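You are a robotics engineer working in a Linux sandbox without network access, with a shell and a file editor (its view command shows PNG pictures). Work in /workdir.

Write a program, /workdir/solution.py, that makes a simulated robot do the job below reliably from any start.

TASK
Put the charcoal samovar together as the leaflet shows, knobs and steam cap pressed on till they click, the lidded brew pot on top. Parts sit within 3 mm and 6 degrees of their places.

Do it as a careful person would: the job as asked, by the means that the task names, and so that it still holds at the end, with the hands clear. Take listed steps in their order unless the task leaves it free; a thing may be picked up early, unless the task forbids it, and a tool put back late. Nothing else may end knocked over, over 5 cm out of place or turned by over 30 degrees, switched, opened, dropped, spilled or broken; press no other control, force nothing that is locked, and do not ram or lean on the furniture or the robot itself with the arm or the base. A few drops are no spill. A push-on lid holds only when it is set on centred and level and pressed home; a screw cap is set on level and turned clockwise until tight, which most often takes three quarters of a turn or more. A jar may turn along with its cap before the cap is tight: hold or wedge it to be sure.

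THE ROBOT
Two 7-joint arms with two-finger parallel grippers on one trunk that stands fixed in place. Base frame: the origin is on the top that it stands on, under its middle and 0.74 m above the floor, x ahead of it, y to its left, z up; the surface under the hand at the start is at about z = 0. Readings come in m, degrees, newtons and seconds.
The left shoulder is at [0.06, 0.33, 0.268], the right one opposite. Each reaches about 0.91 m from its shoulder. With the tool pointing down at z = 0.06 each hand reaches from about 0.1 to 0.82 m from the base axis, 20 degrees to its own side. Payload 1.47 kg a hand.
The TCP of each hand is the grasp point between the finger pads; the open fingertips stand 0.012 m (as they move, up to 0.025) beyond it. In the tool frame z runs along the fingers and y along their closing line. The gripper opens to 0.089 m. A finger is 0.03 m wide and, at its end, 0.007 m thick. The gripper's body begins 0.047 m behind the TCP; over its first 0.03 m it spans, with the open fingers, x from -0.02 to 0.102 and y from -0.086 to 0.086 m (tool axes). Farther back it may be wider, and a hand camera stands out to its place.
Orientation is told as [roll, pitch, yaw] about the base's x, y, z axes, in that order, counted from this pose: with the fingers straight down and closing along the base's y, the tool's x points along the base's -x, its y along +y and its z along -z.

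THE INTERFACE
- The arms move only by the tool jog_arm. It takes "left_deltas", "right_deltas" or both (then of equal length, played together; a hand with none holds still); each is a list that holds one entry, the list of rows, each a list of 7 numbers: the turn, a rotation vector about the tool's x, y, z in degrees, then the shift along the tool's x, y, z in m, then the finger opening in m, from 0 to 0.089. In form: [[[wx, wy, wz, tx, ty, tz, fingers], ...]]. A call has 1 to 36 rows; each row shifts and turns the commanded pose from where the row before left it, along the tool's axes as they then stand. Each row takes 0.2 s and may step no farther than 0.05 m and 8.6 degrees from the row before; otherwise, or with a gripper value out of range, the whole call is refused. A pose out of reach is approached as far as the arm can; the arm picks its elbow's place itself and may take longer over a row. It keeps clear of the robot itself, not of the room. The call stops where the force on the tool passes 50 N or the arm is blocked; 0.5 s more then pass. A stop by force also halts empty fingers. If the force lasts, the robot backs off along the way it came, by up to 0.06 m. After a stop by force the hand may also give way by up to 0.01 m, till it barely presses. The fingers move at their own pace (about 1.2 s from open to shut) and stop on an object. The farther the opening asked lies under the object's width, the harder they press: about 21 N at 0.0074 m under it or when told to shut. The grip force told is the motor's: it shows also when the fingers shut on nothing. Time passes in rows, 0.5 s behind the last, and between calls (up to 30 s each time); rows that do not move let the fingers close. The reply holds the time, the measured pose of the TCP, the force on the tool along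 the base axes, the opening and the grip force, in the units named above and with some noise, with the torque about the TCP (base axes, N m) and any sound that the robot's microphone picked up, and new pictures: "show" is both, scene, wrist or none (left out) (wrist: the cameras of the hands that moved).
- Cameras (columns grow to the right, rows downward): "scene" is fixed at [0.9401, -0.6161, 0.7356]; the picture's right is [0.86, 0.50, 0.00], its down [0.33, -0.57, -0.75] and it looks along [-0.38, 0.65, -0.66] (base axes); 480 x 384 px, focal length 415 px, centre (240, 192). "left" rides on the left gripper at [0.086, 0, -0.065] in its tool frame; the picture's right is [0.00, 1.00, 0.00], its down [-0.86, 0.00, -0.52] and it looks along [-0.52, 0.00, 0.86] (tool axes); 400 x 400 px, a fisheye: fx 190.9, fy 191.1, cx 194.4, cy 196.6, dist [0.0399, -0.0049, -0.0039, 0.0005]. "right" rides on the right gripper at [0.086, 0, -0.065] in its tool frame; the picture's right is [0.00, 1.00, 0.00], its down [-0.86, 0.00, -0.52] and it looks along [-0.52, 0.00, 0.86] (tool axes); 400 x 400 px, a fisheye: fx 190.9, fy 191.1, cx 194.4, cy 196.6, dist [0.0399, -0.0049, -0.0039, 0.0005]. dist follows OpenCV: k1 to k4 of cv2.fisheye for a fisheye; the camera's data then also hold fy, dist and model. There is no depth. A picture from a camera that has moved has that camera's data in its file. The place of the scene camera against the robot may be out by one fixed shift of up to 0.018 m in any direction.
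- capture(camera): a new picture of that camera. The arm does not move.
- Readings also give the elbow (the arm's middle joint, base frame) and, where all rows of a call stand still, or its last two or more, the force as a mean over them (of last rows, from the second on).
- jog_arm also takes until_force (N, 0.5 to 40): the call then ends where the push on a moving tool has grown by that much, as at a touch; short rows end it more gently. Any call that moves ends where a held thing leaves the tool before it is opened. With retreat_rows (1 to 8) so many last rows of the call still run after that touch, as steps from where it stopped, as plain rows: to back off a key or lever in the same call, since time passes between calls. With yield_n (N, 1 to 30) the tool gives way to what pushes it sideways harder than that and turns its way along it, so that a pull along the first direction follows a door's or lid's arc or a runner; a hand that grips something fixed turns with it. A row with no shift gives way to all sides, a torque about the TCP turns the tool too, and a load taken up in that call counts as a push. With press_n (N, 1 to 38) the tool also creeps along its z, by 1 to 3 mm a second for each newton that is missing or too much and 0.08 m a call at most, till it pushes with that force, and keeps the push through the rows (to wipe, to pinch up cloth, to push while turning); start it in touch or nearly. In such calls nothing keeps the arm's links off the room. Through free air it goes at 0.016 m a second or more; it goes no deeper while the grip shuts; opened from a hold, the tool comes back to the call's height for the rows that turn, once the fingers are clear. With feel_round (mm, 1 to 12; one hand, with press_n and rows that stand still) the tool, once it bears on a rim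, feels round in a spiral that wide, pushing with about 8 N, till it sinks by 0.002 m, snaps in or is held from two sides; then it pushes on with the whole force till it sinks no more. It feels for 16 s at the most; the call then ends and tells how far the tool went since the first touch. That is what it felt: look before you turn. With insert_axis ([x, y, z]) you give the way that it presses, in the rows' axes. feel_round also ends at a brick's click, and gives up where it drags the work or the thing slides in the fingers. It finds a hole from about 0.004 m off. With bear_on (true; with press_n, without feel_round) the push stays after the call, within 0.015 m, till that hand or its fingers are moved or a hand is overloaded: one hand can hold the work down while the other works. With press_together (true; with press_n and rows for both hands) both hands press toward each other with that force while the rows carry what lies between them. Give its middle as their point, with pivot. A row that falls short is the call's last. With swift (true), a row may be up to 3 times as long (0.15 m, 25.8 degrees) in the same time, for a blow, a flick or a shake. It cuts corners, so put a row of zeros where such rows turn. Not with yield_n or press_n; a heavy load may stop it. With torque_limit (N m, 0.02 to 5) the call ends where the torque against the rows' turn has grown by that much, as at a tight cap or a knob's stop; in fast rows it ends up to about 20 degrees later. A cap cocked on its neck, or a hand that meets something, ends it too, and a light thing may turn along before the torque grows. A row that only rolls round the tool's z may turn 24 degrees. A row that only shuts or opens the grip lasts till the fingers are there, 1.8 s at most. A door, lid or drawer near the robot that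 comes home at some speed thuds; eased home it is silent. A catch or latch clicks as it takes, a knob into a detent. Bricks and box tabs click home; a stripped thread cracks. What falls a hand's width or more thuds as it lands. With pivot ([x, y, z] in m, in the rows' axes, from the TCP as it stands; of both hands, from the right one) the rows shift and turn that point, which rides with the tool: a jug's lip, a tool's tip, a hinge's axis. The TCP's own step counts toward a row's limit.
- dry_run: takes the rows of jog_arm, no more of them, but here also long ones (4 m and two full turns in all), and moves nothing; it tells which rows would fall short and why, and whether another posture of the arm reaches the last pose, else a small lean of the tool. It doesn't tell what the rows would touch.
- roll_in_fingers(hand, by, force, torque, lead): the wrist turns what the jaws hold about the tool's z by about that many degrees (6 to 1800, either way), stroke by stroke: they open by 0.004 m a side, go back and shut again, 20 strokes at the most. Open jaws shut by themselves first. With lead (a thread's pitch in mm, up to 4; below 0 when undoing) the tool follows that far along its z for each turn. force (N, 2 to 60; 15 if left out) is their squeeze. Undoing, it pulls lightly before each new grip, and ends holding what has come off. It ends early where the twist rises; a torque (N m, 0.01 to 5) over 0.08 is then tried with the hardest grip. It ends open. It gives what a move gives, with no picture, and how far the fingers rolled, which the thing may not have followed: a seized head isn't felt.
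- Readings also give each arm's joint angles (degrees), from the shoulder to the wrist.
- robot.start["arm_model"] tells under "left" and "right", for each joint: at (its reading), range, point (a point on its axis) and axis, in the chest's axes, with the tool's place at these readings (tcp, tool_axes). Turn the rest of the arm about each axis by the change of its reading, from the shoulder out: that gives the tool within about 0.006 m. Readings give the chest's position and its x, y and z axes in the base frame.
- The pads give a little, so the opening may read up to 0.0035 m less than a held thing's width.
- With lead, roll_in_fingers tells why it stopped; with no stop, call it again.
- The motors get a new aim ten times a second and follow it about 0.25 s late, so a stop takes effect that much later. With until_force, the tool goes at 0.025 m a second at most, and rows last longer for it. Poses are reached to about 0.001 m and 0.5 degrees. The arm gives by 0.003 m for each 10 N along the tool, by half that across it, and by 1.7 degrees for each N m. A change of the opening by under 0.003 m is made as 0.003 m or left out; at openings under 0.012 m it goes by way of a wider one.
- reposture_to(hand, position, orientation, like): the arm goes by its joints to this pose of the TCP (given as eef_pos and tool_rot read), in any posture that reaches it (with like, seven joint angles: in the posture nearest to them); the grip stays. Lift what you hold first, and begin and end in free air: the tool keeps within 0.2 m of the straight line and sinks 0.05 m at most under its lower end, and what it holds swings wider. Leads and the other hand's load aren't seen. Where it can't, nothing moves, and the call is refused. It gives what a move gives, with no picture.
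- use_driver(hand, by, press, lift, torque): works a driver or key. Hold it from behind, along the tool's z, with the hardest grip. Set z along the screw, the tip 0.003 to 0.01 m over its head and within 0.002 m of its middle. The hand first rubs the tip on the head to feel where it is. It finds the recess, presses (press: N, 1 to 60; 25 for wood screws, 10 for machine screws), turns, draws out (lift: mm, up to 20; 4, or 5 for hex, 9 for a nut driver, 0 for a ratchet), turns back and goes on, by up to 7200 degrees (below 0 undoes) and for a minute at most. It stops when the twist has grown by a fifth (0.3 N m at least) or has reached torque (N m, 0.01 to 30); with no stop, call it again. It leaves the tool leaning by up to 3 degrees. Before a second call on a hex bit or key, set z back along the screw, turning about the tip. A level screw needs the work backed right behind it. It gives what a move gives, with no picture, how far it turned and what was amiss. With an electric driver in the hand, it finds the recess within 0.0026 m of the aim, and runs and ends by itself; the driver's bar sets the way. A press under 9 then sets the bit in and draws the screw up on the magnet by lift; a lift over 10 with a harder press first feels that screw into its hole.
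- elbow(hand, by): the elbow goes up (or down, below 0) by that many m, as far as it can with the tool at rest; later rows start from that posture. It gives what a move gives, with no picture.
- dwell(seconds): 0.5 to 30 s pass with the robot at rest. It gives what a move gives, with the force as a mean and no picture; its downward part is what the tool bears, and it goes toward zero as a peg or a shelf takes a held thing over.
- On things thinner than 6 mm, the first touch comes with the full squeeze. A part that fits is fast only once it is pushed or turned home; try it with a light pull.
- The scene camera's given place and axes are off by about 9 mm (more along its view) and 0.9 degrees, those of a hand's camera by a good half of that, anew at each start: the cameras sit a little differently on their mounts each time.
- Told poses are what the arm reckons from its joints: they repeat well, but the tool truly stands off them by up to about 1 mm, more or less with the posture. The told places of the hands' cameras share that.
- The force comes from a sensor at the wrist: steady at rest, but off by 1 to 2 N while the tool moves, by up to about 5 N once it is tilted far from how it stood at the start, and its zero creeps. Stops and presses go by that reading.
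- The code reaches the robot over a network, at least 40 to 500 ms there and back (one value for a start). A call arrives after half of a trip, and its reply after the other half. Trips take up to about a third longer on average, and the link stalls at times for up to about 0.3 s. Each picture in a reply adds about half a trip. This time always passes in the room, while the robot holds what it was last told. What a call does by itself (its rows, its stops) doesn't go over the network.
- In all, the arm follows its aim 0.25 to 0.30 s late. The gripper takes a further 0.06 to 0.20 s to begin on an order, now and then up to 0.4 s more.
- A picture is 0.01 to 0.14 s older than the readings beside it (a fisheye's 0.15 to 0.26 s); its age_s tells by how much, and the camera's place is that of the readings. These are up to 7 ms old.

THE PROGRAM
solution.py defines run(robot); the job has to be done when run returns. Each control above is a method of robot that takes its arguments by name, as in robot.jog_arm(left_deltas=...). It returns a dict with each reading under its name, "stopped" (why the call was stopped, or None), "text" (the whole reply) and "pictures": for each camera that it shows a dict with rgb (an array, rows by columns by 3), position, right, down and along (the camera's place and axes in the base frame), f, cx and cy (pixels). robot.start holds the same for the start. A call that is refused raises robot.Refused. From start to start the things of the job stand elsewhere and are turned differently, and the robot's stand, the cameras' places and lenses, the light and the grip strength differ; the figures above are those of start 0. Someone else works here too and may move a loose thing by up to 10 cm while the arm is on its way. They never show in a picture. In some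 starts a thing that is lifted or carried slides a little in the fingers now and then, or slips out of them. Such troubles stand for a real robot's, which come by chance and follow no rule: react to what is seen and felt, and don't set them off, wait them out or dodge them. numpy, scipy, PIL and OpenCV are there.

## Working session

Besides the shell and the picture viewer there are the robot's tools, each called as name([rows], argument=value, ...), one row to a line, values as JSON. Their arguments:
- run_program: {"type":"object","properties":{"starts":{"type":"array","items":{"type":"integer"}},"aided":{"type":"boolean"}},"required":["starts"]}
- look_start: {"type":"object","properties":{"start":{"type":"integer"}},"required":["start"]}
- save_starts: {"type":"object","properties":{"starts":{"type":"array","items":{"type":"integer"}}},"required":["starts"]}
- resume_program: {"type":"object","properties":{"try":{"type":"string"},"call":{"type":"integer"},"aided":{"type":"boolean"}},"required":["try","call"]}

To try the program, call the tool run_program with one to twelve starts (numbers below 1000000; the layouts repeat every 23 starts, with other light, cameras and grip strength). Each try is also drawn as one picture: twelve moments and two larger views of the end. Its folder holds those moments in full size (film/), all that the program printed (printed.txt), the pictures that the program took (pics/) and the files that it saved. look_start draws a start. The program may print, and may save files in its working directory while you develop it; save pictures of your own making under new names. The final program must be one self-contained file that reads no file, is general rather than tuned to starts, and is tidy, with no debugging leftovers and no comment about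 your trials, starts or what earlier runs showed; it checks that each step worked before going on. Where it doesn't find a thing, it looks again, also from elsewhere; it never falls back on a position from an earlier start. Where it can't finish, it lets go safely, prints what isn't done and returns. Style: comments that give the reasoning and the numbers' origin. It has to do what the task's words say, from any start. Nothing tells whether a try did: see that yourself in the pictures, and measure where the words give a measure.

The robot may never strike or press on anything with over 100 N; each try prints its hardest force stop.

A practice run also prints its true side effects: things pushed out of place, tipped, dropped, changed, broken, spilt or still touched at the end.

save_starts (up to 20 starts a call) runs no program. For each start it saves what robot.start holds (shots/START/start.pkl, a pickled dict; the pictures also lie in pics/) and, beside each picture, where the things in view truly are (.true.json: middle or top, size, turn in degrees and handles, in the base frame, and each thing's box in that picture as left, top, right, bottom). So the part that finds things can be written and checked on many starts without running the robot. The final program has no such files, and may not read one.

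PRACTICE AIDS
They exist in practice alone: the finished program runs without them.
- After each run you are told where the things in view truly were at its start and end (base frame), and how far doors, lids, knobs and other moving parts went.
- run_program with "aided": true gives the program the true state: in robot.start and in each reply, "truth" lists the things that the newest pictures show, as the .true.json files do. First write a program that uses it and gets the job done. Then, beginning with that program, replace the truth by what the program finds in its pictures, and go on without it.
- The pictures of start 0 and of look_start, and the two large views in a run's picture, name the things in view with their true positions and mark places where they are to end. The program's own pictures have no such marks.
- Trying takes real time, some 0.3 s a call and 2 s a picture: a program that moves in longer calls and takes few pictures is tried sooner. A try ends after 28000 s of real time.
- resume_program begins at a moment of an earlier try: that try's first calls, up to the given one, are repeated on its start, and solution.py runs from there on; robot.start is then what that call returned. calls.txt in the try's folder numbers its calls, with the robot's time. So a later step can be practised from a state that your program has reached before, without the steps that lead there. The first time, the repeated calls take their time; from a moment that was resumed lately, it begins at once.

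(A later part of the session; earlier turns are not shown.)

```bash
cd /workdir && cat src/40_sight.py
```

```text
# ---------------------------------------------------------------- pictures

# Where things may lie: the part of the table top between the robot's feet and the far edge, x and y in m.
FIELD = np.array([(0.25, -0.58), (0.78, 0.52)])

# Colour clusters, measured on sample pictures under many lights. A colour is log R, log R/G and log G/B, less the
# same for the table's wood in that picture, which takes out the exposure and the colour cast.
# Each row: material, share, mean, and the lower triangle of the Cholesky factor of the scatter.
CLUSTERS = [
    (WOOD, 0.89, (0.03, -0.01, -0.01), (0.103, -0.025, 0.029, -0.010, 0.041, 0.041)),
    (WOOD, 0.11, (-0.34, 0.05, 0.03), (0.173, -0.014, 0.038, -0.019, 0.042, 0.043)),
    (FLOOR, 1.00, (-0.10, 0.17, 0.25), (0.099, -0.026, 0.030, -0.021, 0.028, 0.043)),
    (BRASS, 0.37, (-0.03, 0.06, 0.34), (0.220, -0.099, 0.057, -0.132, 0.146, 0.156)),
    (BRASS, 0.35, (-0.35, 0.26, 0.78), (0.136, -0.024, 0.092, -0.076, 0.174, 0.157)),
    (BRASS, 0.18, (-0.54, 0.29, 0.78), (0.199, -0.031, 0.098, -0.030, 0.190, 0.207)),
    (BRASS, 0.09, (-0.87, 0.50, 1.03), (0.251, -0.065, 0.104, 0.281, -0.071, 0.184)),
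    (BLACK, 0.49, (-1.11, -0.10, -0.20), (0.600, -0.032, 0.047, -0.046, 0.021, 0.053)),
    (BLACK, 0.33, (-1.19, 0.09, 0.03), (0.637, -0.047, 0.082, 0.006, 0.139, 0.113)),
    (BLACK, 0.18, (-2.02, 0.48, 0.03), (0.498, 0.125, 0.245, 0.327, -0.185, 0.122)),
    (BROWN, 0.73, (-0.56, 0.30, 0.17), (0.248, -0.108, 0.085, -0.116, 0.076, 0.103)),
    (BROWN, 0.27, (-1.00, 0.42, 0.40), (0.241, -0.078, 0.107, -0.015, 0.125, 0.194)),
    (COPPER, 0.32, (-0.23, 0.36, 0.29), (0.217, -0.175, 0.138, -0.198, 0.144, 0.075)),
    (COPPER, 0.68, (-0.27, 0.67, 0.73), (0.108, -0.019, 0.051, -0.027, 0.083, 0.075)),
    (WHITE, 0.78, (0.16, -0.16, -0.29), (0.116, -0.021, 0.032, -0.023, 0.031, 0.033)),
    (WHITE, 0.22, (-0.29, -0.04, -0.15), (0.260, -0.035, 0.062, -0.041, 0.089, 0.051)),
    (BLUE, 1.00, (-0.78, -0.13, -0.45), (0.482, 0.031, 0.137, 0.150, 0.155, 0.077)),
    (TIN, 1.00, (-1.53, -0.08, -0.11), (0.491, -0.018, 0.069, -0.019, 0.059, 0.087))]


def tones(rgb):
    """The 8 keeps the grain of dark pixels from swamping their colour."""
    red, green, blue = np.moveaxis(np.log(rgb + np.float32(8)), -1, 0)
    return np.stack([red, red - green, green - blue], -1)


def likelihoods(colours):
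    """The density of each colour under each material; the small constant stands for glints and reflections."""
    density = np.full((FLOOR + 1, len(colours)), 0.003, np.float32)
    for material, share, mean, (a, b, c, d, e, f) in CLUSTERS:
        z = (colours - np.float32(mean)) @ np.linalg.inv([(a, 0, 0), (b, c, 0), (d, e, f)]).T.astype(np.float32)
        density[material] += share / (15.7 * a * c * f) * np.exp(-0.5 * np.minimum((z * z).sum(1), 60))
    return density


def sample(image, pixels):
    """Bilinear values of an image at pixel positions of any array shape."""
    flat = pixels.reshape(-1, 2).astype(np.float32)
    grid = np.resize(flat, (len(flat) // 1024 + 1, 1024, 2)) if len(flat) else np.zeros((1, 1, 2), np.float32)
    values = cv2.remap(image, grid, None, cv2.INTER_LINEAR, borderMode=cv2.BORDER_REPLICATE)
    return values.reshape(-1, *image.shape[2:])[:len(flat)].reshape(pixels.shape[:-1] + image.shape[2:])


def lattice(low, high, step):
    """The points of a plane grid, as an array of rows by columns by (first, second coordinate)."""
    return np.stack(np.meshgrid(*(np.arange(a, b, step) for a, b in zip(low, high))), -1)


def at_height(points, z):
    return np.concatenate([points[..., :2], np.full((*points.shape[:-1], 1), z)], -1)


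class Camera:
    """How a hand camera truly sits, against where it is told to be."""

    def __init__(self):
        self.mount = Pose()


class View:
    """One picture of a hand camera, with the pose and the opening of that hand."""

    def __init__(self, picture, camera, tool, width):
        self.camera, self.tool, self.hand = camera, tool, hand_at(round(width, 4))
        u, _, vt = np.linalg.svd(np.column_stack([picture[k] for k in ('right', 'down', 'along')]))
        self.told = Pose(picture['position'], u @ vt)
        self.rgb = picture['rgb']
        self.image = self.rgb.astype(np.float32)
        self.size = np.array(self.rgb.shape[1::-1])
        self.focal = np.array([picture['f'], picture['fy']], np.float32)
        self.centre = np.array([picture['cx'], picture['cy']], np.float32)
        self.dist = [float(k) for k in picture['dist']]

    @property
    def pose(self):
        return self.told @ self.camera.mount

    def stretch(self, theta):
        k, t = self.dist, theta * theta
        return 1 + t * (k[0] + t * (k[1] + t * (k[2] + t * k[3])))

    def pixels_of(self, local):
        """Where points given in the camera's own axes appear."""
        r = np.sqrt(local[..., 0] ** 2 + local[..., 1] ** 2) + 1e-9
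        theta = np.minimum(np.arctan2(r, local[..., 2]), 1.6)
        return local[..., :2] * (theta * self.stretch(theta) / r)[..., None] * self.focal + self.centre

    def project(self, points):
        return self.pixels_of(self.pose.inv(points))

    def rays(self, pixels):
        m = (pixels - self.centre) / self.focal
        theta = r = np.maximum(np.linalg.norm(m, axis=-1, keepdims=True), 1e-12)
        for _ in range(4):
            theta = r / self.stretch(theta)
        return np.concatenate([m * np.sin(theta) / r, np.cos(theta)], -1) @ self.pose.R.T

    def shows(self, pixels):
        """The lens lights a circle of some 210 px; its rim is dim and smeared."""
        inside = (pixels > 3).all(-1) & (pixels < self.size - 4).all(-1)
        return inside & (np.linalg.norm(pixels - self.centre, axis=-1) < 200)

    def hand_depth(self, rays):
        return self.hand.cast(self.tool.inv(self.pose.p), rays @ self.tool.R)

    def depth(self, rays, things):
        """How far each ray goes before the hand or one of the things stops it."""
        return np.min([self.hand_depth(rays)] + [thing.cast(self.pose.p, rays)[0] for thing in things], 0)

    @cached_property
    def wood(self):
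        """The colour of the table: the median over the pixels that look at it, of those that could be wood."""
        pixels = lattice((0, 0), self.size, 5).reshape(-1, 2)
        rays = self.rays(pixels)
        spots = self.pose.p[:2] + rays[:, :2] * self.pose.p[2] / np.maximum(-rays[:, 2:], 0.01)
        colours = tones(sample(self.image, pixels))
        # Under any light the wood has log G/B between 0.2 and 0.5; brass lies above, white and black below.
        good = self.shows(pixels) & (abs(colours[:, 2] - 0.36) < 0.24) & (colours[:, 0] > 4)
        table = good & (spots > (0.1, -0.6)).all(1) & (spots < (0.73, 0.5)).all(1)
        return np.median(colours[table if table.sum() > 50 else good if good.any() else slice(None)], 0)


# ---------------------------------------------------------------- finding things by their colours

class Evidence:
    """What the colours in a picture say about a further thing, given those that are known.
    With a centre and a radius, only the part of the picture round that ball is used."""

    def __init__(self, view, things, centre=None, radius=None):
        self.view, self.pose = view, view.pose
        low, high = np.zeros(2), view.size
        if centre is not None:
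            outline = view.project(centre + radius * SIGHTS)
            low, high = np.clip(outline.min(0), 0, high - 2), np.clip(outline.max(0), 2, high)
        self.step = 1 if np.prod(high - low) < 150 ** 2 else 1.6
        self.corner = np.floor(low).astype(np.float32)
        pixels = lattice(self.corner, np.maximum(high, self.corner + 2), self.step)
        self.rows, self.columns = pixels.shape[:2]
        pixels = pixels.reshape(-1, 2)
        self.rays = view.rays(pixels)
        self.density = likelihoods(tones(sample(view.image, pixels)) - view.wood)
        # Where nothing is known, it is mostly wood, beyond the table the floor, and now and then anything else.
        spots = self.pose.p[0] + self.rays[:, 0] * self.pose.p[2] / np.maximum(-self.rays[:, 2], 0.01)
        self.rival = (0.6 * self.density[WOOD] + np.where(spots > 0.72, 0.4, 0.01) * self.density[FLOOR]
                      + 0.01 * self.density.sum(0) + 0.004)
        self.depth = np.where(view.shows(pixels), view.hand_depth(self.rays), 0)
        self.depth[np.isfinite(self.depth)] = 0
        for thing in things:
            self.explain(thing)

    def explain(self, thing):
        """From now on the thing hides what is behind it, and its own colour is no news in front of it."""
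        distance, material = thing.cast(self.pose.p, self.rays)
        hit = np.flatnonzero(distance < self.depth)
        self.depth[hit] = distance[hit] + 0.002
        if thing.kind is LEAFLET:  # printed in all colours
            self.rival[hit] = self.density[:, hit].max(0)
        else:
            self.rival[hit] = np.maximum(self.density[material[hit], hit], 0.3 * self.rival[hit])
        self.__dict__.pop('odds', None)

    @cached_property
    def odds(self):
        """From -1, surely not that material, to 1."""
        return (self.density - self.rival) / (self.density + self.rival)

    def read(self, local, materials):
        """The odds at points given in the camera's axes, 0 where they can't be seen, and whether they can."""
        column, row = np.moveaxis((self.view.pixels_of(local) - self.corner) / self.step + 0.5, -1, 0)
        inside = (column >= 0) & (column < self.columns) & (row >= 0) & (row < self.rows)
        index = (row.astype(int) * self.columns + column.astype(int)) * inside
        seen = inside & (np.einsum('...i,...i', local, local) < self.depth[index] ** 2)
        return self.odds[materials, index] * seen, seen


def likeness(kind, middles, turns, evidence):
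    """For each guess of where the thing's middle is and how it is turned: the odds summed over the area that it
    would cover in the pictures, and that area. Both are solid angles."""
    points, materials, shown = kind.dots
    points = (points - kind.middle).astype(np.float32)
    score, area = np.zeros((2, len(middles)))
    for e in evidence:
        sight = np.einsum('nij,ni->nj', turns, e.pose.p - middles)
        weight = shown[(sight @ SIGHTS.T).argmax(1)]
        local = points @ (turns.transpose(0, 2, 1) @ e.pose.R).astype(np.float32)
        odds, seen = e.read(local + e.pose.inv(middles).astype(np.float32)[:, None], materials)
        near = 1 / (sight * sight).sum(1)
        score += (weight * odds).sum(1) * near
        area += (weight * seen).sum(1) * near
    return score, area


def climb(kind, middles, turns, evidence, leeway, ground=None, rounds=9, keep=4):
    """Improve all guesses side by side by a pattern search whose steps shrink from the leeway, dropping the worst
    as it goes. With a ground, each guess is let down onto it. Gives things, the best first."""

    def moved(steps):
        n, tries = steps.shape[:2]
        R = Rotation.from_rotvec(steps[..., 3:].reshape(-1, 3), degrees=True).as_matrix() @ np.repeat(turns, tries, 0)
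        p = (middles[:, None] + steps[..., :3]).reshape(-1, 3)
        if ground:
            points = (kind.dots[0] - kind.middle) @ R.transpose(0, 2, 1) + p[:, None]
            p[:, 2] += (ground(points) - points[..., 2]).max(1)
        return p.reshape(n, tries, 3), R.reshape(n, tries, 3, 3), likeness(kind, p, R, evidence)[0].reshape(n, tries)

    middles, turns, scores = (a[:, 0] for a in moved(np.zeros((len(middles), 1, 6))))
    axes = np.diag(leeway)[(leeway > 0) & ((np.arange(6) != 2) | (ground is None))]
    for k in range(rounds):
        order = np.argsort(-scores)[:max(keep, int(20 * 0.65 ** k))]
        middles, turns, scores = middles[order], turns[order], scores[order]
        steps = axes * 0.78 ** k
        probes = moved(np.tile(np.vstack([steps, -steps]), (len(order), 1, 1)))
        ahead, behind = np.split(probes[2], 2, 1)
        bend = np.maximum(2 * scores[:, None] - ahead - behind, 0.5 * abs(ahead - behind) + 1e-12)
        leap = moved(((0.5 * (ahead - behind) / bend) @ steps)[:, None] * np.array([0.5, 1])[:, None])
        options = [np.concatenate([a[:, None], b, c], 1) for a, b, c in zip((middles, turns, scores), probes, leap)]
        middles, turns, scores = (a[np.arange(len(order)), options[2].argmax(1)] for a in options)
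    return [Thing(kind, Pose(middles[i] - turns[i] @ kind.middle, turns[i])) for i in np.argsort(-scores)]


def match(thing, evidence):
    """The thing's summed odds, and their mean over what should be seen of it: near 1 if it is there."""
    score, area = likeness(thing.kind, thing.middle[None], thing.pose.R[None], evidence)
    return score[0], score[0] / (area[0] + 1e-4)


# ---------------------------------------------------------------- fitting things by their edges

def outline(thing, view, others):
    """The thing's edges that show in the view: points, pixels, directions along and across, and weights."""
    shape, pose, eye = thing.kind.shape, thing.pose, view.pose.p
    points, tangents, valid = shape.edges(pose.inv(eye))
    points, tangents = pose(points[valid]), tangents[valid] @ pose.R.T
    pixels = view.project(points)
    run = (view.project(points + 0.1 * shape.spacing * tangents) - pixels) * 10
    length, distance = np.linalg.norm(run, axis=1), np.linalg.norm(points - eye, axis=1)
    keep = view.shows(pixels) & (length > 0.2)
    keep[keep] = thing.cast(eye, unit(points[keep] - eye))[0] > distance[keep] - 0.0003
    points, pixels, along, length, distance = points[keep], pixels[keep], unit(run[keep]), length[keep], distance[keep]
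    across = along[:, ::-1] * (1, -1)
    sides = [view.rays(pixels + s * across) for s in (-1.5, 1.5)]
    keep = np.minimum(*(view.depth(rays, others) for rays in sides)) > distance - 0.001
    # An edge between two materials is sure to show; one within a material only by the shading.
    border = np.not_equal(*(thing.cast(eye, rays)[1] for rays in sides))
    weights = np.minimum(length, 1.5) / 1.5 * np.where(border, 1, 0.25)
    return points[keep], pixels[keep], along[keep], across[keep], weights[keep]


def find_edges(view, pixels, along, across, reach):
    """The offset (px) of the nearby colour step across each model edge, and how clear it is, from 0 to 1."""
    offsets = np.arange(-reach - 1.25, reach + 1.3, 0.5)
    line = pixels[:, None] + offsets[:, None] * across[:, None]
    profile = sum(sample(view.image, line + k * along[:, None]) for k in (-1, 0, 1)) / 3
    step = np.linalg.norm(profile[:, 3:] - profile[:, :-3], axis=2)
    offsets = offsets[2:-3] + 0.25
    before, here, after = step[:, :-2], step[:, 1:-1], step[:, 2:]
    peaks = here * (here >= before) * (here > after)
    best = np.arange(len(step)), (peaks * np.exp(-0.85 * (offsets / reach) ** 2)).argmax(1)
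    fine = 0.25 * (before - after)[best] / np.minimum((before - 2 * here + after)[best], -1e-6)
    # Grain gives steps of up to some 10 grey levels; 35 is a plain edge.
    return offsets[best[1]] + np.clip(fine, -0.25, 0.25), np.minimum(peaks[best] / 35, 1) * (peaks[best] > 10)


def support(thing, views, others):
    """The share of the thing's edges that lie on edges in the pictures, and how much edge (px) was in view."""
    found = total = 0.0
    for view in views:
        _, pixels, along, across, weights = outline(thing, view, others)
        offsets, clarity = find_edges(view, pixels, along, across, 2)
        found += (weights * clarity * np.exp(-0.5 * (offsets / 0.7) ** 2)).sum()
        total += weights.sum()
    return found / (total + 1), 1.5 * total


def fit(thing, views, others, leeway, reaches=(4, 3, 2, 1.5), axes=np.eye(3), calibrate=False):
    """The thing moved so that its edges lie on those in the pictures. leeway tells how far it may well be off,
    along (m) and about (degrees) the axes. With calibrate, the mounts of the cameras are corrected as well."""
    thing = Thing(thing.kind, thing.pose)
    cameras = list(dict.fromkeys(view.camera for view in views)) if calibrate else []
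    # The mounts are said to be off by about 5 mm and half a degree.
    prior = np.maximum(np.concatenate([leeway] + [[0.006] * 3 + [0.8] * 3] * len(cameras)), 1e-7)
    gone = np.zeros(len(prior))
    for reach in reaches:
        slopes, errors, weights = [], [], []
        for view in views:
            points, pixels, along, across, weight = outline(thing, view, others)
            offsets, clarity = find_edges(view, pixels, along, across, reach)
            pull = np.column_stack([((view.project(points + 1e-5 * d) - pixels) * across).sum(1) for d in np.eye(3)]) * 1e5
            slope = [pull @ axes, np.radians(np.cross(points - thing.middle, pull)) @ axes]
            for camera in cameras:
                own = -view.told.R * (camera is view.camera)
                slope += [pull @ own, np.radians(np.cross(points - view.pose.p, pull)) @ own]
            slopes.append(np.hstack(slope) * prior)
            errors.append(offsets)
            weights.append(weight * clarity ** 2)
        slope, error, weight = np.vstack(slopes), np.concatenate(errors), np.concatenate(weights)
        scale, step = max(0.5, reach / 3), np.zeros(len(prior))
        for _ in range(6):
            # Geman-McClure weights drop the wrong edges; neighbours err together, so four count as one.
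            w = weight / (1 + ((error - slope @ step) / scale) ** 2) ** 2 / (4 * scale ** 2)
            step = np.linalg.solve((slope.T * w) @ slope + np.eye(len(prior)), (slope.T * w) @ error - gone)
        gone += step
        step = (step * prior).reshape(-1, 6)
        thing.pose = thing.pose.nudged((step[0].reshape(2, 3) @ axes.T).ravel(), thing.kind.middle)
        for camera, change in zip(cameras, step[1:]):
            camera.mount = camera.mount.nudged(change)
    return thing
```

```bash
cd /workdir && cat src/45_find.py src/50_arm.py
```

```text
# ---------------------------------------------------------------- finding the things

def level(shift, twist):
    """The leeway of a thing that stands upright at a known height."""
    return np.array([shift, shift, 0, 0, 0, twist], float)


def loose(shift, twist):
    return np.array([shift] * 3 + [twist] * 3, float)


def find_standing(kind, evidence, low, high, step, yaws):
    """The best place for a thing that stands on the table, from a grid of places and the yaws."""
    spots = at_height(lattice(low, high, step).reshape(-1, 2), kind.middle[2])
    middles = np.repeat(spots, len(yaws), 0)
    turns = np.tile([turn(Z * yaw) for yaw in yaws], (len(spots), 1, 1))
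    return climb(kind, middles, turns, evidence, level(0.6 * step, 6 * (len(yaws) > 1)), keep=1)[0]


def spun(thing, yaw):
    """The thing turned about its own axis."""
    return Thing(thing.kind, thing.pose @ Pose(R=turn(Z * yaw)))


def find_samovar(kind, views, others, near, calibrate=False):
    """The samovar, as far as it is built, within a good 10 cm of a place. With calibrate, the mounts of the cameras
    are corrected on it. The round body comes first, since the thin forks can't be matched till all else is right."""
    evidence = [Evidence(view, others) for view in views]
    body = find_standing(BODY if calibrate else kind, evidence, near[:2] - 0.12, near[:2] + 0.13, 0.02, [0])
    body = fit(Thing(BODY, body.pose), views, others, level(0.02, 0), (16, 12, 10, 8, 6, 5, 4, 3), calibrate=calibrate)
    evidence = [Evidence(view, others, body.middle, kind.radius) for view in views]
    samovar = max((spun(Thing(kind, body.pose), yaw) for yaw in range(0, 360, 2)), key=lambda s: match(s, evidence))
    return fit(samovar, views, others, level(0.005, 3), (5, 4, 3, 2, 2, 1.5, 1.5), calibrate=calibrate)


def find_leaflet(evidence, others):
    """It stands between the arms and faces away from the robot."""
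    leaflet = find_standing(LEAFLET, evidence, (0.12, -0.2), (0.36, 0.2), 0.04, range(60, 121, 15))
    # Its printed frame makes rival edges, so the fit is begun from several places.
    views = [e.view for e in evidence]
    fits = [fit(Thing(LEAFLET, leaflet.pose.nudged(np.array([x, y, 0, 0, 0, yaw]))), views, others, level(0.03, 8),
                (12, 8, 5, 3, 2)) for x, y, yaw in ((0, 0, 0), (0.01, 0.02, 4), (0.01, -0.02, -4))]
    return max(fits, key=lambda thing: support(thing, views, others)[0])


def find_boards(evidence, others):
    """Wood on wood shows by its edges alone: the pictures are laid flat on the table, and on either side of
    the robot the rectangle with the clearest four sides is a board."""
    cell, views, boards = 0.002, [e.view for e in evidence], []
    for side in (-1, 1):
        corner = np.array([0.52 - 0.32, side * 0.27 - 0.32])
        points = at_height(lattice(corner, corner + 0.639, cell), BOARD_TOP * MM)
        slopes, count = 0, 0
        for e in evidence:
            seen = ndimage.binary_erosion(e.read(e.pose.inv(points), WOOD)[1], iterations=2)[..., None]
            flat = tones(sample(e.view.image, e.view.project(points)))
            slopes, count = slopes + np.stack(np.gradient(flat, axis=(1, 0))) * seen, count + seen
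        slopes = np.clip(slopes / (count + 0.5), -0.06, 0.06).astype(np.float32)
        size, best = slopes.shape[1:3], (-1, None)
        half = np.round(np.array(BOARD_HALF) * MM / cell).astype(int)
        for yaw in np.arange(0, 180, 1.5):
            warp = cv2.getRotationMatrix2D((size[1] / 2, size[0] / 2), yaw, 1)
            score = 0
            for k, normal in enumerate(turn(Z * yaw).T[:2]):
                across = cv2.warpAffine(np.float32(normal[0] * slopes[0] + normal[1] * slopes[1]), warp, size)
                window = (1, 2 * half[1]) if k == 0 else (2 * half[0], 1)
                clear = np.linalg.norm(cv2.blur(across, window, borderType=cv2.BORDER_CONSTANT), axis=2) ** 0.5
                score = score + np.roll(clear, half[k], 1 - k) + np.roll(clear, -half[k], 1 - k)
            score[:half[1]] = score[-half[1]:] = score[:, :half[0]] = score[:, -half[0]:] = 0
            row, column = np.unravel_index(score.argmax(), size)
            spot = corner + cell * cv2.invertAffineTransform(warp) @ (column, row, 1)
            best = max(best, (score.max(), Pose([*spot, 0], turn(Z * yaw))), key=lambda b: b[0])
        boards.append(fit(Thing(BOARD, best[1]), views, others, level(0.003, 1), (3, 2)))
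    return boards


def find_fixtures(boards, views, others):
    """The holders and rails are on one of the boards, one way round or the other."""
    guesses = [spun(Thing(FIXTURES, board.pose), yaw) for board in boards for yaw in (0, 180)]
    return max(guesses, key=lambda guess: support(guess, views, others)[0])


def rest_turns(kind):
    """Ways in which a part may be turned to start a search from: upright, upside down and lying."""
    tips = [np.eye(3)] + [turn(X * 180)] * (not kind.reversible)
    turns = [tip @ turn(Z * yaw) for tip in tips for yaw in range(0, kind.period or 1, 20)]
    return np.array(turns + [turn(Z * yaw) @ turn(X * 90) @ turn(Z * roll)
                             for yaw in range(0, 180 if kind.reversible else 360, 20)
                             for roll in range(0, kind.period or 1, 45)])


def search(kind, spot, evidence, shift, ground):
    """The ways in which a part may lie near the spot, by colour, the best first."""
    turns = rest_turns(kind)
    spots = spot + shift * np.array([(0, 0, 0), X, Y, -X, -Y])
    return climb(kind, np.repeat(spots, len(turns), 0), np.tile(turns, (len(spots), 1, 1)), evidence,
                 loose(shift, 14), ground)


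def sightings(kind, evidence, ground, count):
    """The places where most pictures agree on the part's colour, at the heights where its middle can be."""
    cell, found = 0.004, []
    material = np.bincount(kind.dots[1], kind.dots[2].sum(0)).argmax()
    standing = kind.high[2] - kind.middle[2]
    for height in {round(min(kind.high[1], standing), 2), round(standing, 2)}:
        points = at_height(lattice(*FIELD, cell), height)
        points[..., 2] += ground(points)
        odds, seen = np.sum([e.read(e.pose.inv(points).astype(np.float32), material) for e in evidence], 0)
        # A patch of the part's own size counts, a wider field of its colour does not.
        votes, size = np.maximum(odds + 0.5 * seen, 0) / (seen + 3), min(kind.high[1], 0.025) / cell
        votes = ndimage.gaussian_filter(votes, 0.5 * size) - ndimage.gaussian_filter(votes, 2.5 * size)
        peaks = (votes == ndimage.maximum_filter(votes, 7)) & (votes > 0.05)
        found += zip(votes[peaks], points[peaks])
    best = []
    for vote, point in sorted(found, key=lambda f: -f[0]):
        if len(best) < count and all(span(point, other) > 0.015 for _, other in best):
            best.append((vote, point))
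    return best


def merit(thing, evidence, others):
    """How well the pictures bear the thing out, by its edges and its colours: over 0.4 if it is there."""
    return support(thing, [e.view for e in evidence], others)[0] * np.clip(match(thing, evidence)[1] / 0.3, 0, 1)


def find_part(kind, evidence, others, ground, ruled_out=(), least=0.4):
    """The part at the best of its sightings, or None. A true find is worth about 1, a false one up to 0.7."""
    best, most = None, least
    for vote, spot in sightings(kind, evidence, ground, 6 + len(ruled_out)):
        if any(span(spot, other) < 0.012 for other in ruled_out):
            continue
        near = [e for e in evidence if e.view.shows(e.view.project(spot))]
        part = search(kind, spot, near, 0.002 + 0.2 * kind.radius, ground)[0]
        if match(part, near)[1] > 0.1:
            part = fit(part, [e.view for e in near], others, loose(0.003, 8), (3, 2, 1.5))
            if (value := merit(part, near, others) + 0.5 * vote) > most:
                best, most = part, value
        if most > 0.95:
            break
    return best


def turned_about_middle(thing, R):
    return Thing(thing.kind, thing.pose.nudged(np.r_[0, 0, 0, turn_of(R)], thing.kind.middle))


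def difference(thing, pose):
    """How far (m) and by how many degrees the thing is off a pose, its symmetries allowed for."""
    kind, R = thing.kind, pose.R.T @ thing.pose.R
    tilt = angle(R[:, 2], Z)
    if kind.period:
        tilt = min(np.linalg.norm(turn_of(R @ turn(Z * yaw))) for yaw in range(0, 360, kind.period))
    return np.linalg.norm(thing.middle - pose(kind.middle)), min(tilt, 180 - tilt) if kind.reversible else tilt


def with_pins_found(lid, views, others):
    """The lid turned so that its pins and vent, brass on brass and too small for colour, lie on edges."""
    yaws = np.arange(0, 360, 2)
    shares = [support(spun(Thing(PINS, lid.pose), yaw), views, others + [lid])[0] for yaw in yaws]
    return spun(lid, yaws[np.argmax(shares)])


def let_down(part, ground):
    """A part that is nearly on end stands exactly so, and one that is nearly on the ground rests on it."""
    end = Z * np.sign(part.pose.axis[2])
    if angle(part.pose.axis, end) < 10:
        part = turned_about_middle(part, swing(part.pose.axis, end))
    gap = (part.cloud[:, 2] - ground(part.cloud)).min()
    return Thing(part.kind, part.pose.shifted(-Z * gap * (abs(gap) < 0.0025)))


def examine(guess, views, others, ground):
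    """How a part lies that is thought to be near the guess, from close views; and the merit of that."""
    kind = guess.kind
    evidence = [Evidence(view, others, guess.middle, 1.5 * kind.radius + 0.015) for view in views]
    finds = search(kind, guess.middle, evidence, 0.002 + 0.2 * kind.radius, None if guess.aloft else ground)
    # Colour hardly tells one end from the other, and of the chunky knobs and cap not even where the axis is.
    options = finds + [turned_about_middle(found, turn(found.pose.R[:, 1] * 180)) for found in finds]
    if kind in (KNOB, CAP):
        options += [turned_about_middle(finds[0], R @ finds[0].pose.R.T) for R in rest_turns(kind)]
    guesses = []
    for option in options:
        if all(difference(option, other.pose)[1] > 25 for other in guesses):
            guesses.append(option)
    if kind is POT:
        guesses.append(spun(guesses[0], 180))

    def worth(thing):
        return support(thing, views, others)[0] + 0.5 * match(thing, evidence)[1]

    part = max((fit(start, views, others, loose(0.003, 10), (5, 4, 3, 2, 1.5)) for start in guesses + [guess]), key=worth)
    if kind is LID:
        part = fit(with_pins_found(part, views, others), views, others, loose(0.001, 2), (2, 1.5))
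    resting = fit(let_down(part, ground), views, others, level(0.002, 3), (2, 1.5))
    part = resting if worth(resting) > worth(part) - 0.04 else part
    # A round part is counted as turned so that its y axis is level, which gives it a level closing line.
    return part if kind.period else spun(part, bearing(part.pose.R[2])), merit(part, evidence, others)


def find_load(held, view, others):
    """Where a part sits in the fingers. The pads fix it along the closing line, but it may have slid and turned
    in their plane; a slide is believed only if it fits clearly better."""
    tool = view.tool
    leeway = np.array([0.002, 0.0003, 0.002, 0.5, 4, 3 * (held.kind.period == 360)])
    options = []
    for sink, twist in product((0, 0.005), (0, -9, 9)):
        slid = tool @ (tool.inv @ held.pose).nudged(np.r_[-sink * tool.R[2] * (1, 0, 1), 0, twist, 0],
                                                    held.pose.inv(tool(Z * 0.015)))
        part = fit(Thing(held.kind, slid), [view], others, leeway, axes=tool.R)
        share, length = support(part, [view], others)
        options.append((share - 1.3 / np.sqrt(length + 1) * bool(sink or twist), part))
    return max(options, key=lambda option: option[0])[::-1]
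# ---------------------------------------------------------------- the arms

DOWN = np.diag([-1.0, 1.0, -1.0])  # the tool's axes at roll = pitch = yaw = 0


class Trouble(Exception):
    """A step did not go as it should."""


class Surprise(Trouble):
    """The things do not lie as they are believed to."""


class Chain:
    """Kinematics of one arm, from the joint axes that the robot tells."""

    def __init__(self, model, chest):
        self.at = np.array(model['at'])
        self.points = chest(model['point'])
        self.axes = unit(np.array(model['axis'])) @ chest.R.T
        u, _, vt = np.linalg.svd(np.array(model['tool_axes']).T)
        self.tool = chest @ Pose(model['tcp'], u @ vt)
        self.shoulder = self.points[0]
        self.side = np.sign(self.shoulder[1])

    def forward(self, joints):
        """The tool's pose, and a point and the direction of each joint axis."""
        R, p, points, axes = np.eye(3), np.zeros(3), [], []
        for point, axis, change in zip(self.points, self.axes, joints - self.at):
            points.append(R @ point + p)
            axes.append(R @ axis)
            R = R @ turn(axis * change)
            p = points[-1] - R @ point
        return Pose(p, R) @ self.tool, np.array(points), np.array(axes)

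    def solve(self, pose):
        """Joint angles for the pose with the elbow straight up (third joint at 0), or None."""
        wrist = pose.p - 0.247 * pose.axis - self.shoulder
        if np.linalg.norm(wrist) > 0.72:  # the links from the shoulder to the wrist, laid end to end
            return None
        yaw = bearing((swing(pose.axis, -Z) @ pose.R @ DOWN)[:, 0])
        joints = np.array([-self.side * bearing(wrist), 20, 0, 100, 0, 60,
                           self.side * ((yaw - bearing(wrist)) % 360 - 180)])
        used = [0, 1, 3, 4, 5, 6]
        for _ in range(12):
            tool, points, axes = self.forward(joints)
            error = np.concatenate([pose.p - tool.p, 0.3 * cv2.Rodrigues(pose.R @ tool.R.T)[0].ravel()])
            if np.linalg.norm(error) < 0.0005:
                joints[6] = (joints[6] + 180) % 360 - 180
                return joints
            slope = np.hstack([np.cross(axes, tool.p - points), 0.3 * axes])[used]
            step = np.degrees(np.linalg.solve(slope @ slope.T + 2e-5 * np.eye(6), slope @ error))
            joints[used] += step * min(1, 25 / np.abs(step).max())
        return None


class Link:
    """The robot, its newest readings, and whether it has heard a click."""

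    def __init__(self, robot):
        self.robot, self.reading, self.clicked = robot, robot.start, False

    def call(self, tool, **arguments):
        """Tells why the call was stopped, or None."""
        try:
            self.reading = getattr(self.robot, tool)(**arguments)
        except self.robot.Refused as refusal:
            raise Trouble(f'{tool} was refused: {refusal}') from refusal
        self.clicked |= any(sound in str(self.reading.get('heard')) for sound in ('snap', 'click'))
        return self.reading['stopped']


class Arm:
    """One hand, its camera and the moves that it can make. load is the held part, in the tool frame."""

    def __init__(self, link, name):
        self.link, self.name, self.camera = link, name, Camera()
        start = link.reading
        self.chain = Chain(start['arm_model'][name], Pose(start['chest position'], np.array(start['chest axes']).T))
        self.opening, self.load, self.load_width, self.taken_at = WIDE, None, 0, None
        self.berth = Pose([0.3, self.chain.side * 0.47, 0.33], turn(Z * 180) @ DOWN)  # beside the leaflet, out of the way

    def read(self, key):
        return np.array(self.link.reading[f'{self.name}_{key}'])

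    @property
    def pose(self):
        R = Rotation.from_euler('xyz', self.read('tool_rot'), degrees=True).as_matrix()
        return Pose(self.read('eef_pos'), R @ DOWN)

    @property
    def width(self):
        return float(self.read('grip_width'))

    @property
    def gripping(self):
        """The pads give by up to 3.5 mm; fingers that have closed farther have lost the part."""
        return self.width > self.load_width - 0.0035

    @property
    def parked(self):
        return np.linalg.norm(self.pose.p - self.berth.p) < 0.02

    @property
    def held(self):
        """The load in the base frame."""
        return Thing(self.load.kind, self.pose @ self.load.pose)

    @property
    def grasp(self):
        return Grasp(self.load.pose.inv, round(self.load_width, 4), 0)

    def look(self):
        picture = self.link.robot.capture(camera=self.name)['pictures'][self.name]
        return View(picture, self.camera, self.pose, self.width)

    def jog(self, steps, **options):
        """Play rows of turn and shift with the present opening; tells why they were stopped, or None."""
        rows = [[*map(float, step), float(self.opening)] for step in steps]
        return self.link.call('jog_arm', **{f'{self.name}_deltas': [rows]}, **options)

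    def set_opening(self, opening):
        """A row that only moves the fingers lasts till they are there."""
        if opening != self.opening:
            self.opening = opening
            self.jog([np.zeros(6)])

    def check(self, stopped, goal):
        """A move must end at its goal with the load in the hand; one that is out of reach ends without a word."""
        if self.load and not self.gripping:
            raise Trouble(f'the {self.load.kind.name} slipped out of the fingers')
        if stopped:
            raise Surprise(f'the {self.name} arm was stopped: {stopped}')
        if goal and np.linalg.norm(self.pose.p - goal.p) > 0.005:
            raise Trouble(f'the {self.name} arm fell short')

    def move(self, goal, step=0.03, touch=None):
        """Go straight to the goal, a step (m) a row. With touch, stop at that force (N), and tell if it came."""
        start = self.pose
        twist, shift = turn_of(start.R.T @ goal.R), goal.p - start.p
        n = int(max(np.linalg.norm(shift) / step, np.linalg.norm(twist) / 5)) + 1
        steps = [np.r_[twist / n, shift / n @ start.R @ turn(twist * k / n)] for k in range(n)] + [np.zeros(6)]
        for first in range(0, n, 35):
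            stopped = self.jog(steps[first:first + 35 + (first + 35 >= n)], **{'until_force': touch} if touch else {})
            touched = bool(touch and stopped and 'as was asked' in stopped)
            self.check(not touched and stopped, not touched and first + 35 >= n and goal)
            if touched:
                return True
        return False

    def off(self, goal):
        """How far the tool is from the goal, in mm or degrees, whichever is more."""
        return max(np.linalg.norm(self.pose.p - goal.p) / MM, np.linalg.norm(turn_of(self.pose.R.T @ goal.R)))

    def creep(self, goal, step, force):
        """Go a way that should be free, and back off if it is not."""
        start = self.pose
        if self.off(goal) > 1.5 and self.move(goal, step, force):
            self.move(self.pose.shifted(0.01 * unit(start.p - goal.p)))
            raise Surprise(f'the {self.name} hand met something on its way')

    def settle(self, goal, within):
        """A move ends up to 1.7 mm off; a second and third bring the tool within half a millimetre."""
        for _ in range(3):
            if self.off(goal) > within:
                self.move(goal, 0.01)

    def press_down(self, force):
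        """From a touch, push straight down till something clicks or that force is reached, and ease off again.
        The arm gives by 0.3 to 0.6 mm a newton, and outward as well as up, which would tip the samovar: so it is
        led inward as it goes, and each step makes up for the drift and the sideways force of the last."""
        spot, zero = self.pose.p, self.read('ft_force')
        inward, gone, rest = unit(at_height(self.chain.shoulder - spot, 0)), np.zeros(3), [np.zeros(6)]
        for _ in range(20):
            push = self.read('ft_force') - zero
            if self.link.clicked or push[2] > force or spot[2] - self.pose.p[2] > 0.008:
                break
            step = np.clip((force - push[2]) * 0.3 * MM, 1.5 * MM, 4 * MM) * (0.3 * inward - Z)
            step += at_height(0.7 * (spot - self.pose.p) + 0.12 * MM * push, 0)
            gone += step
            if self.jog([np.r_[0, 0, 0, step @ self.pose.R]] + rest):
                return  # a stop has eased off already
        self.jog([np.r_[0, 0, 0, -gone @ self.pose.R / 4]] * 4 + rest)

    def let_go(self, opening):
        """Open, and draw back along the fingers."""
        self.load = None
        self.set_opening(opening)
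        self.move(self.pose.shifted(-HOVER * self.pose.axis), 0.008)

    def swing_to(self, goal, joints):
        """Go by the joints. Unlike a jog, which lets the elbow wander sideways, this keeps it up."""
        orientation = Rotation.from_matrix(goal.R @ DOWN).as_euler('xyz', degrees=True)
        self.check(self.link.call('reposture_to', hand=self.name, position=goal.p.tolist(),
                                  orientation=orientation.tolist(), like=joints.tolist()), goal)
```

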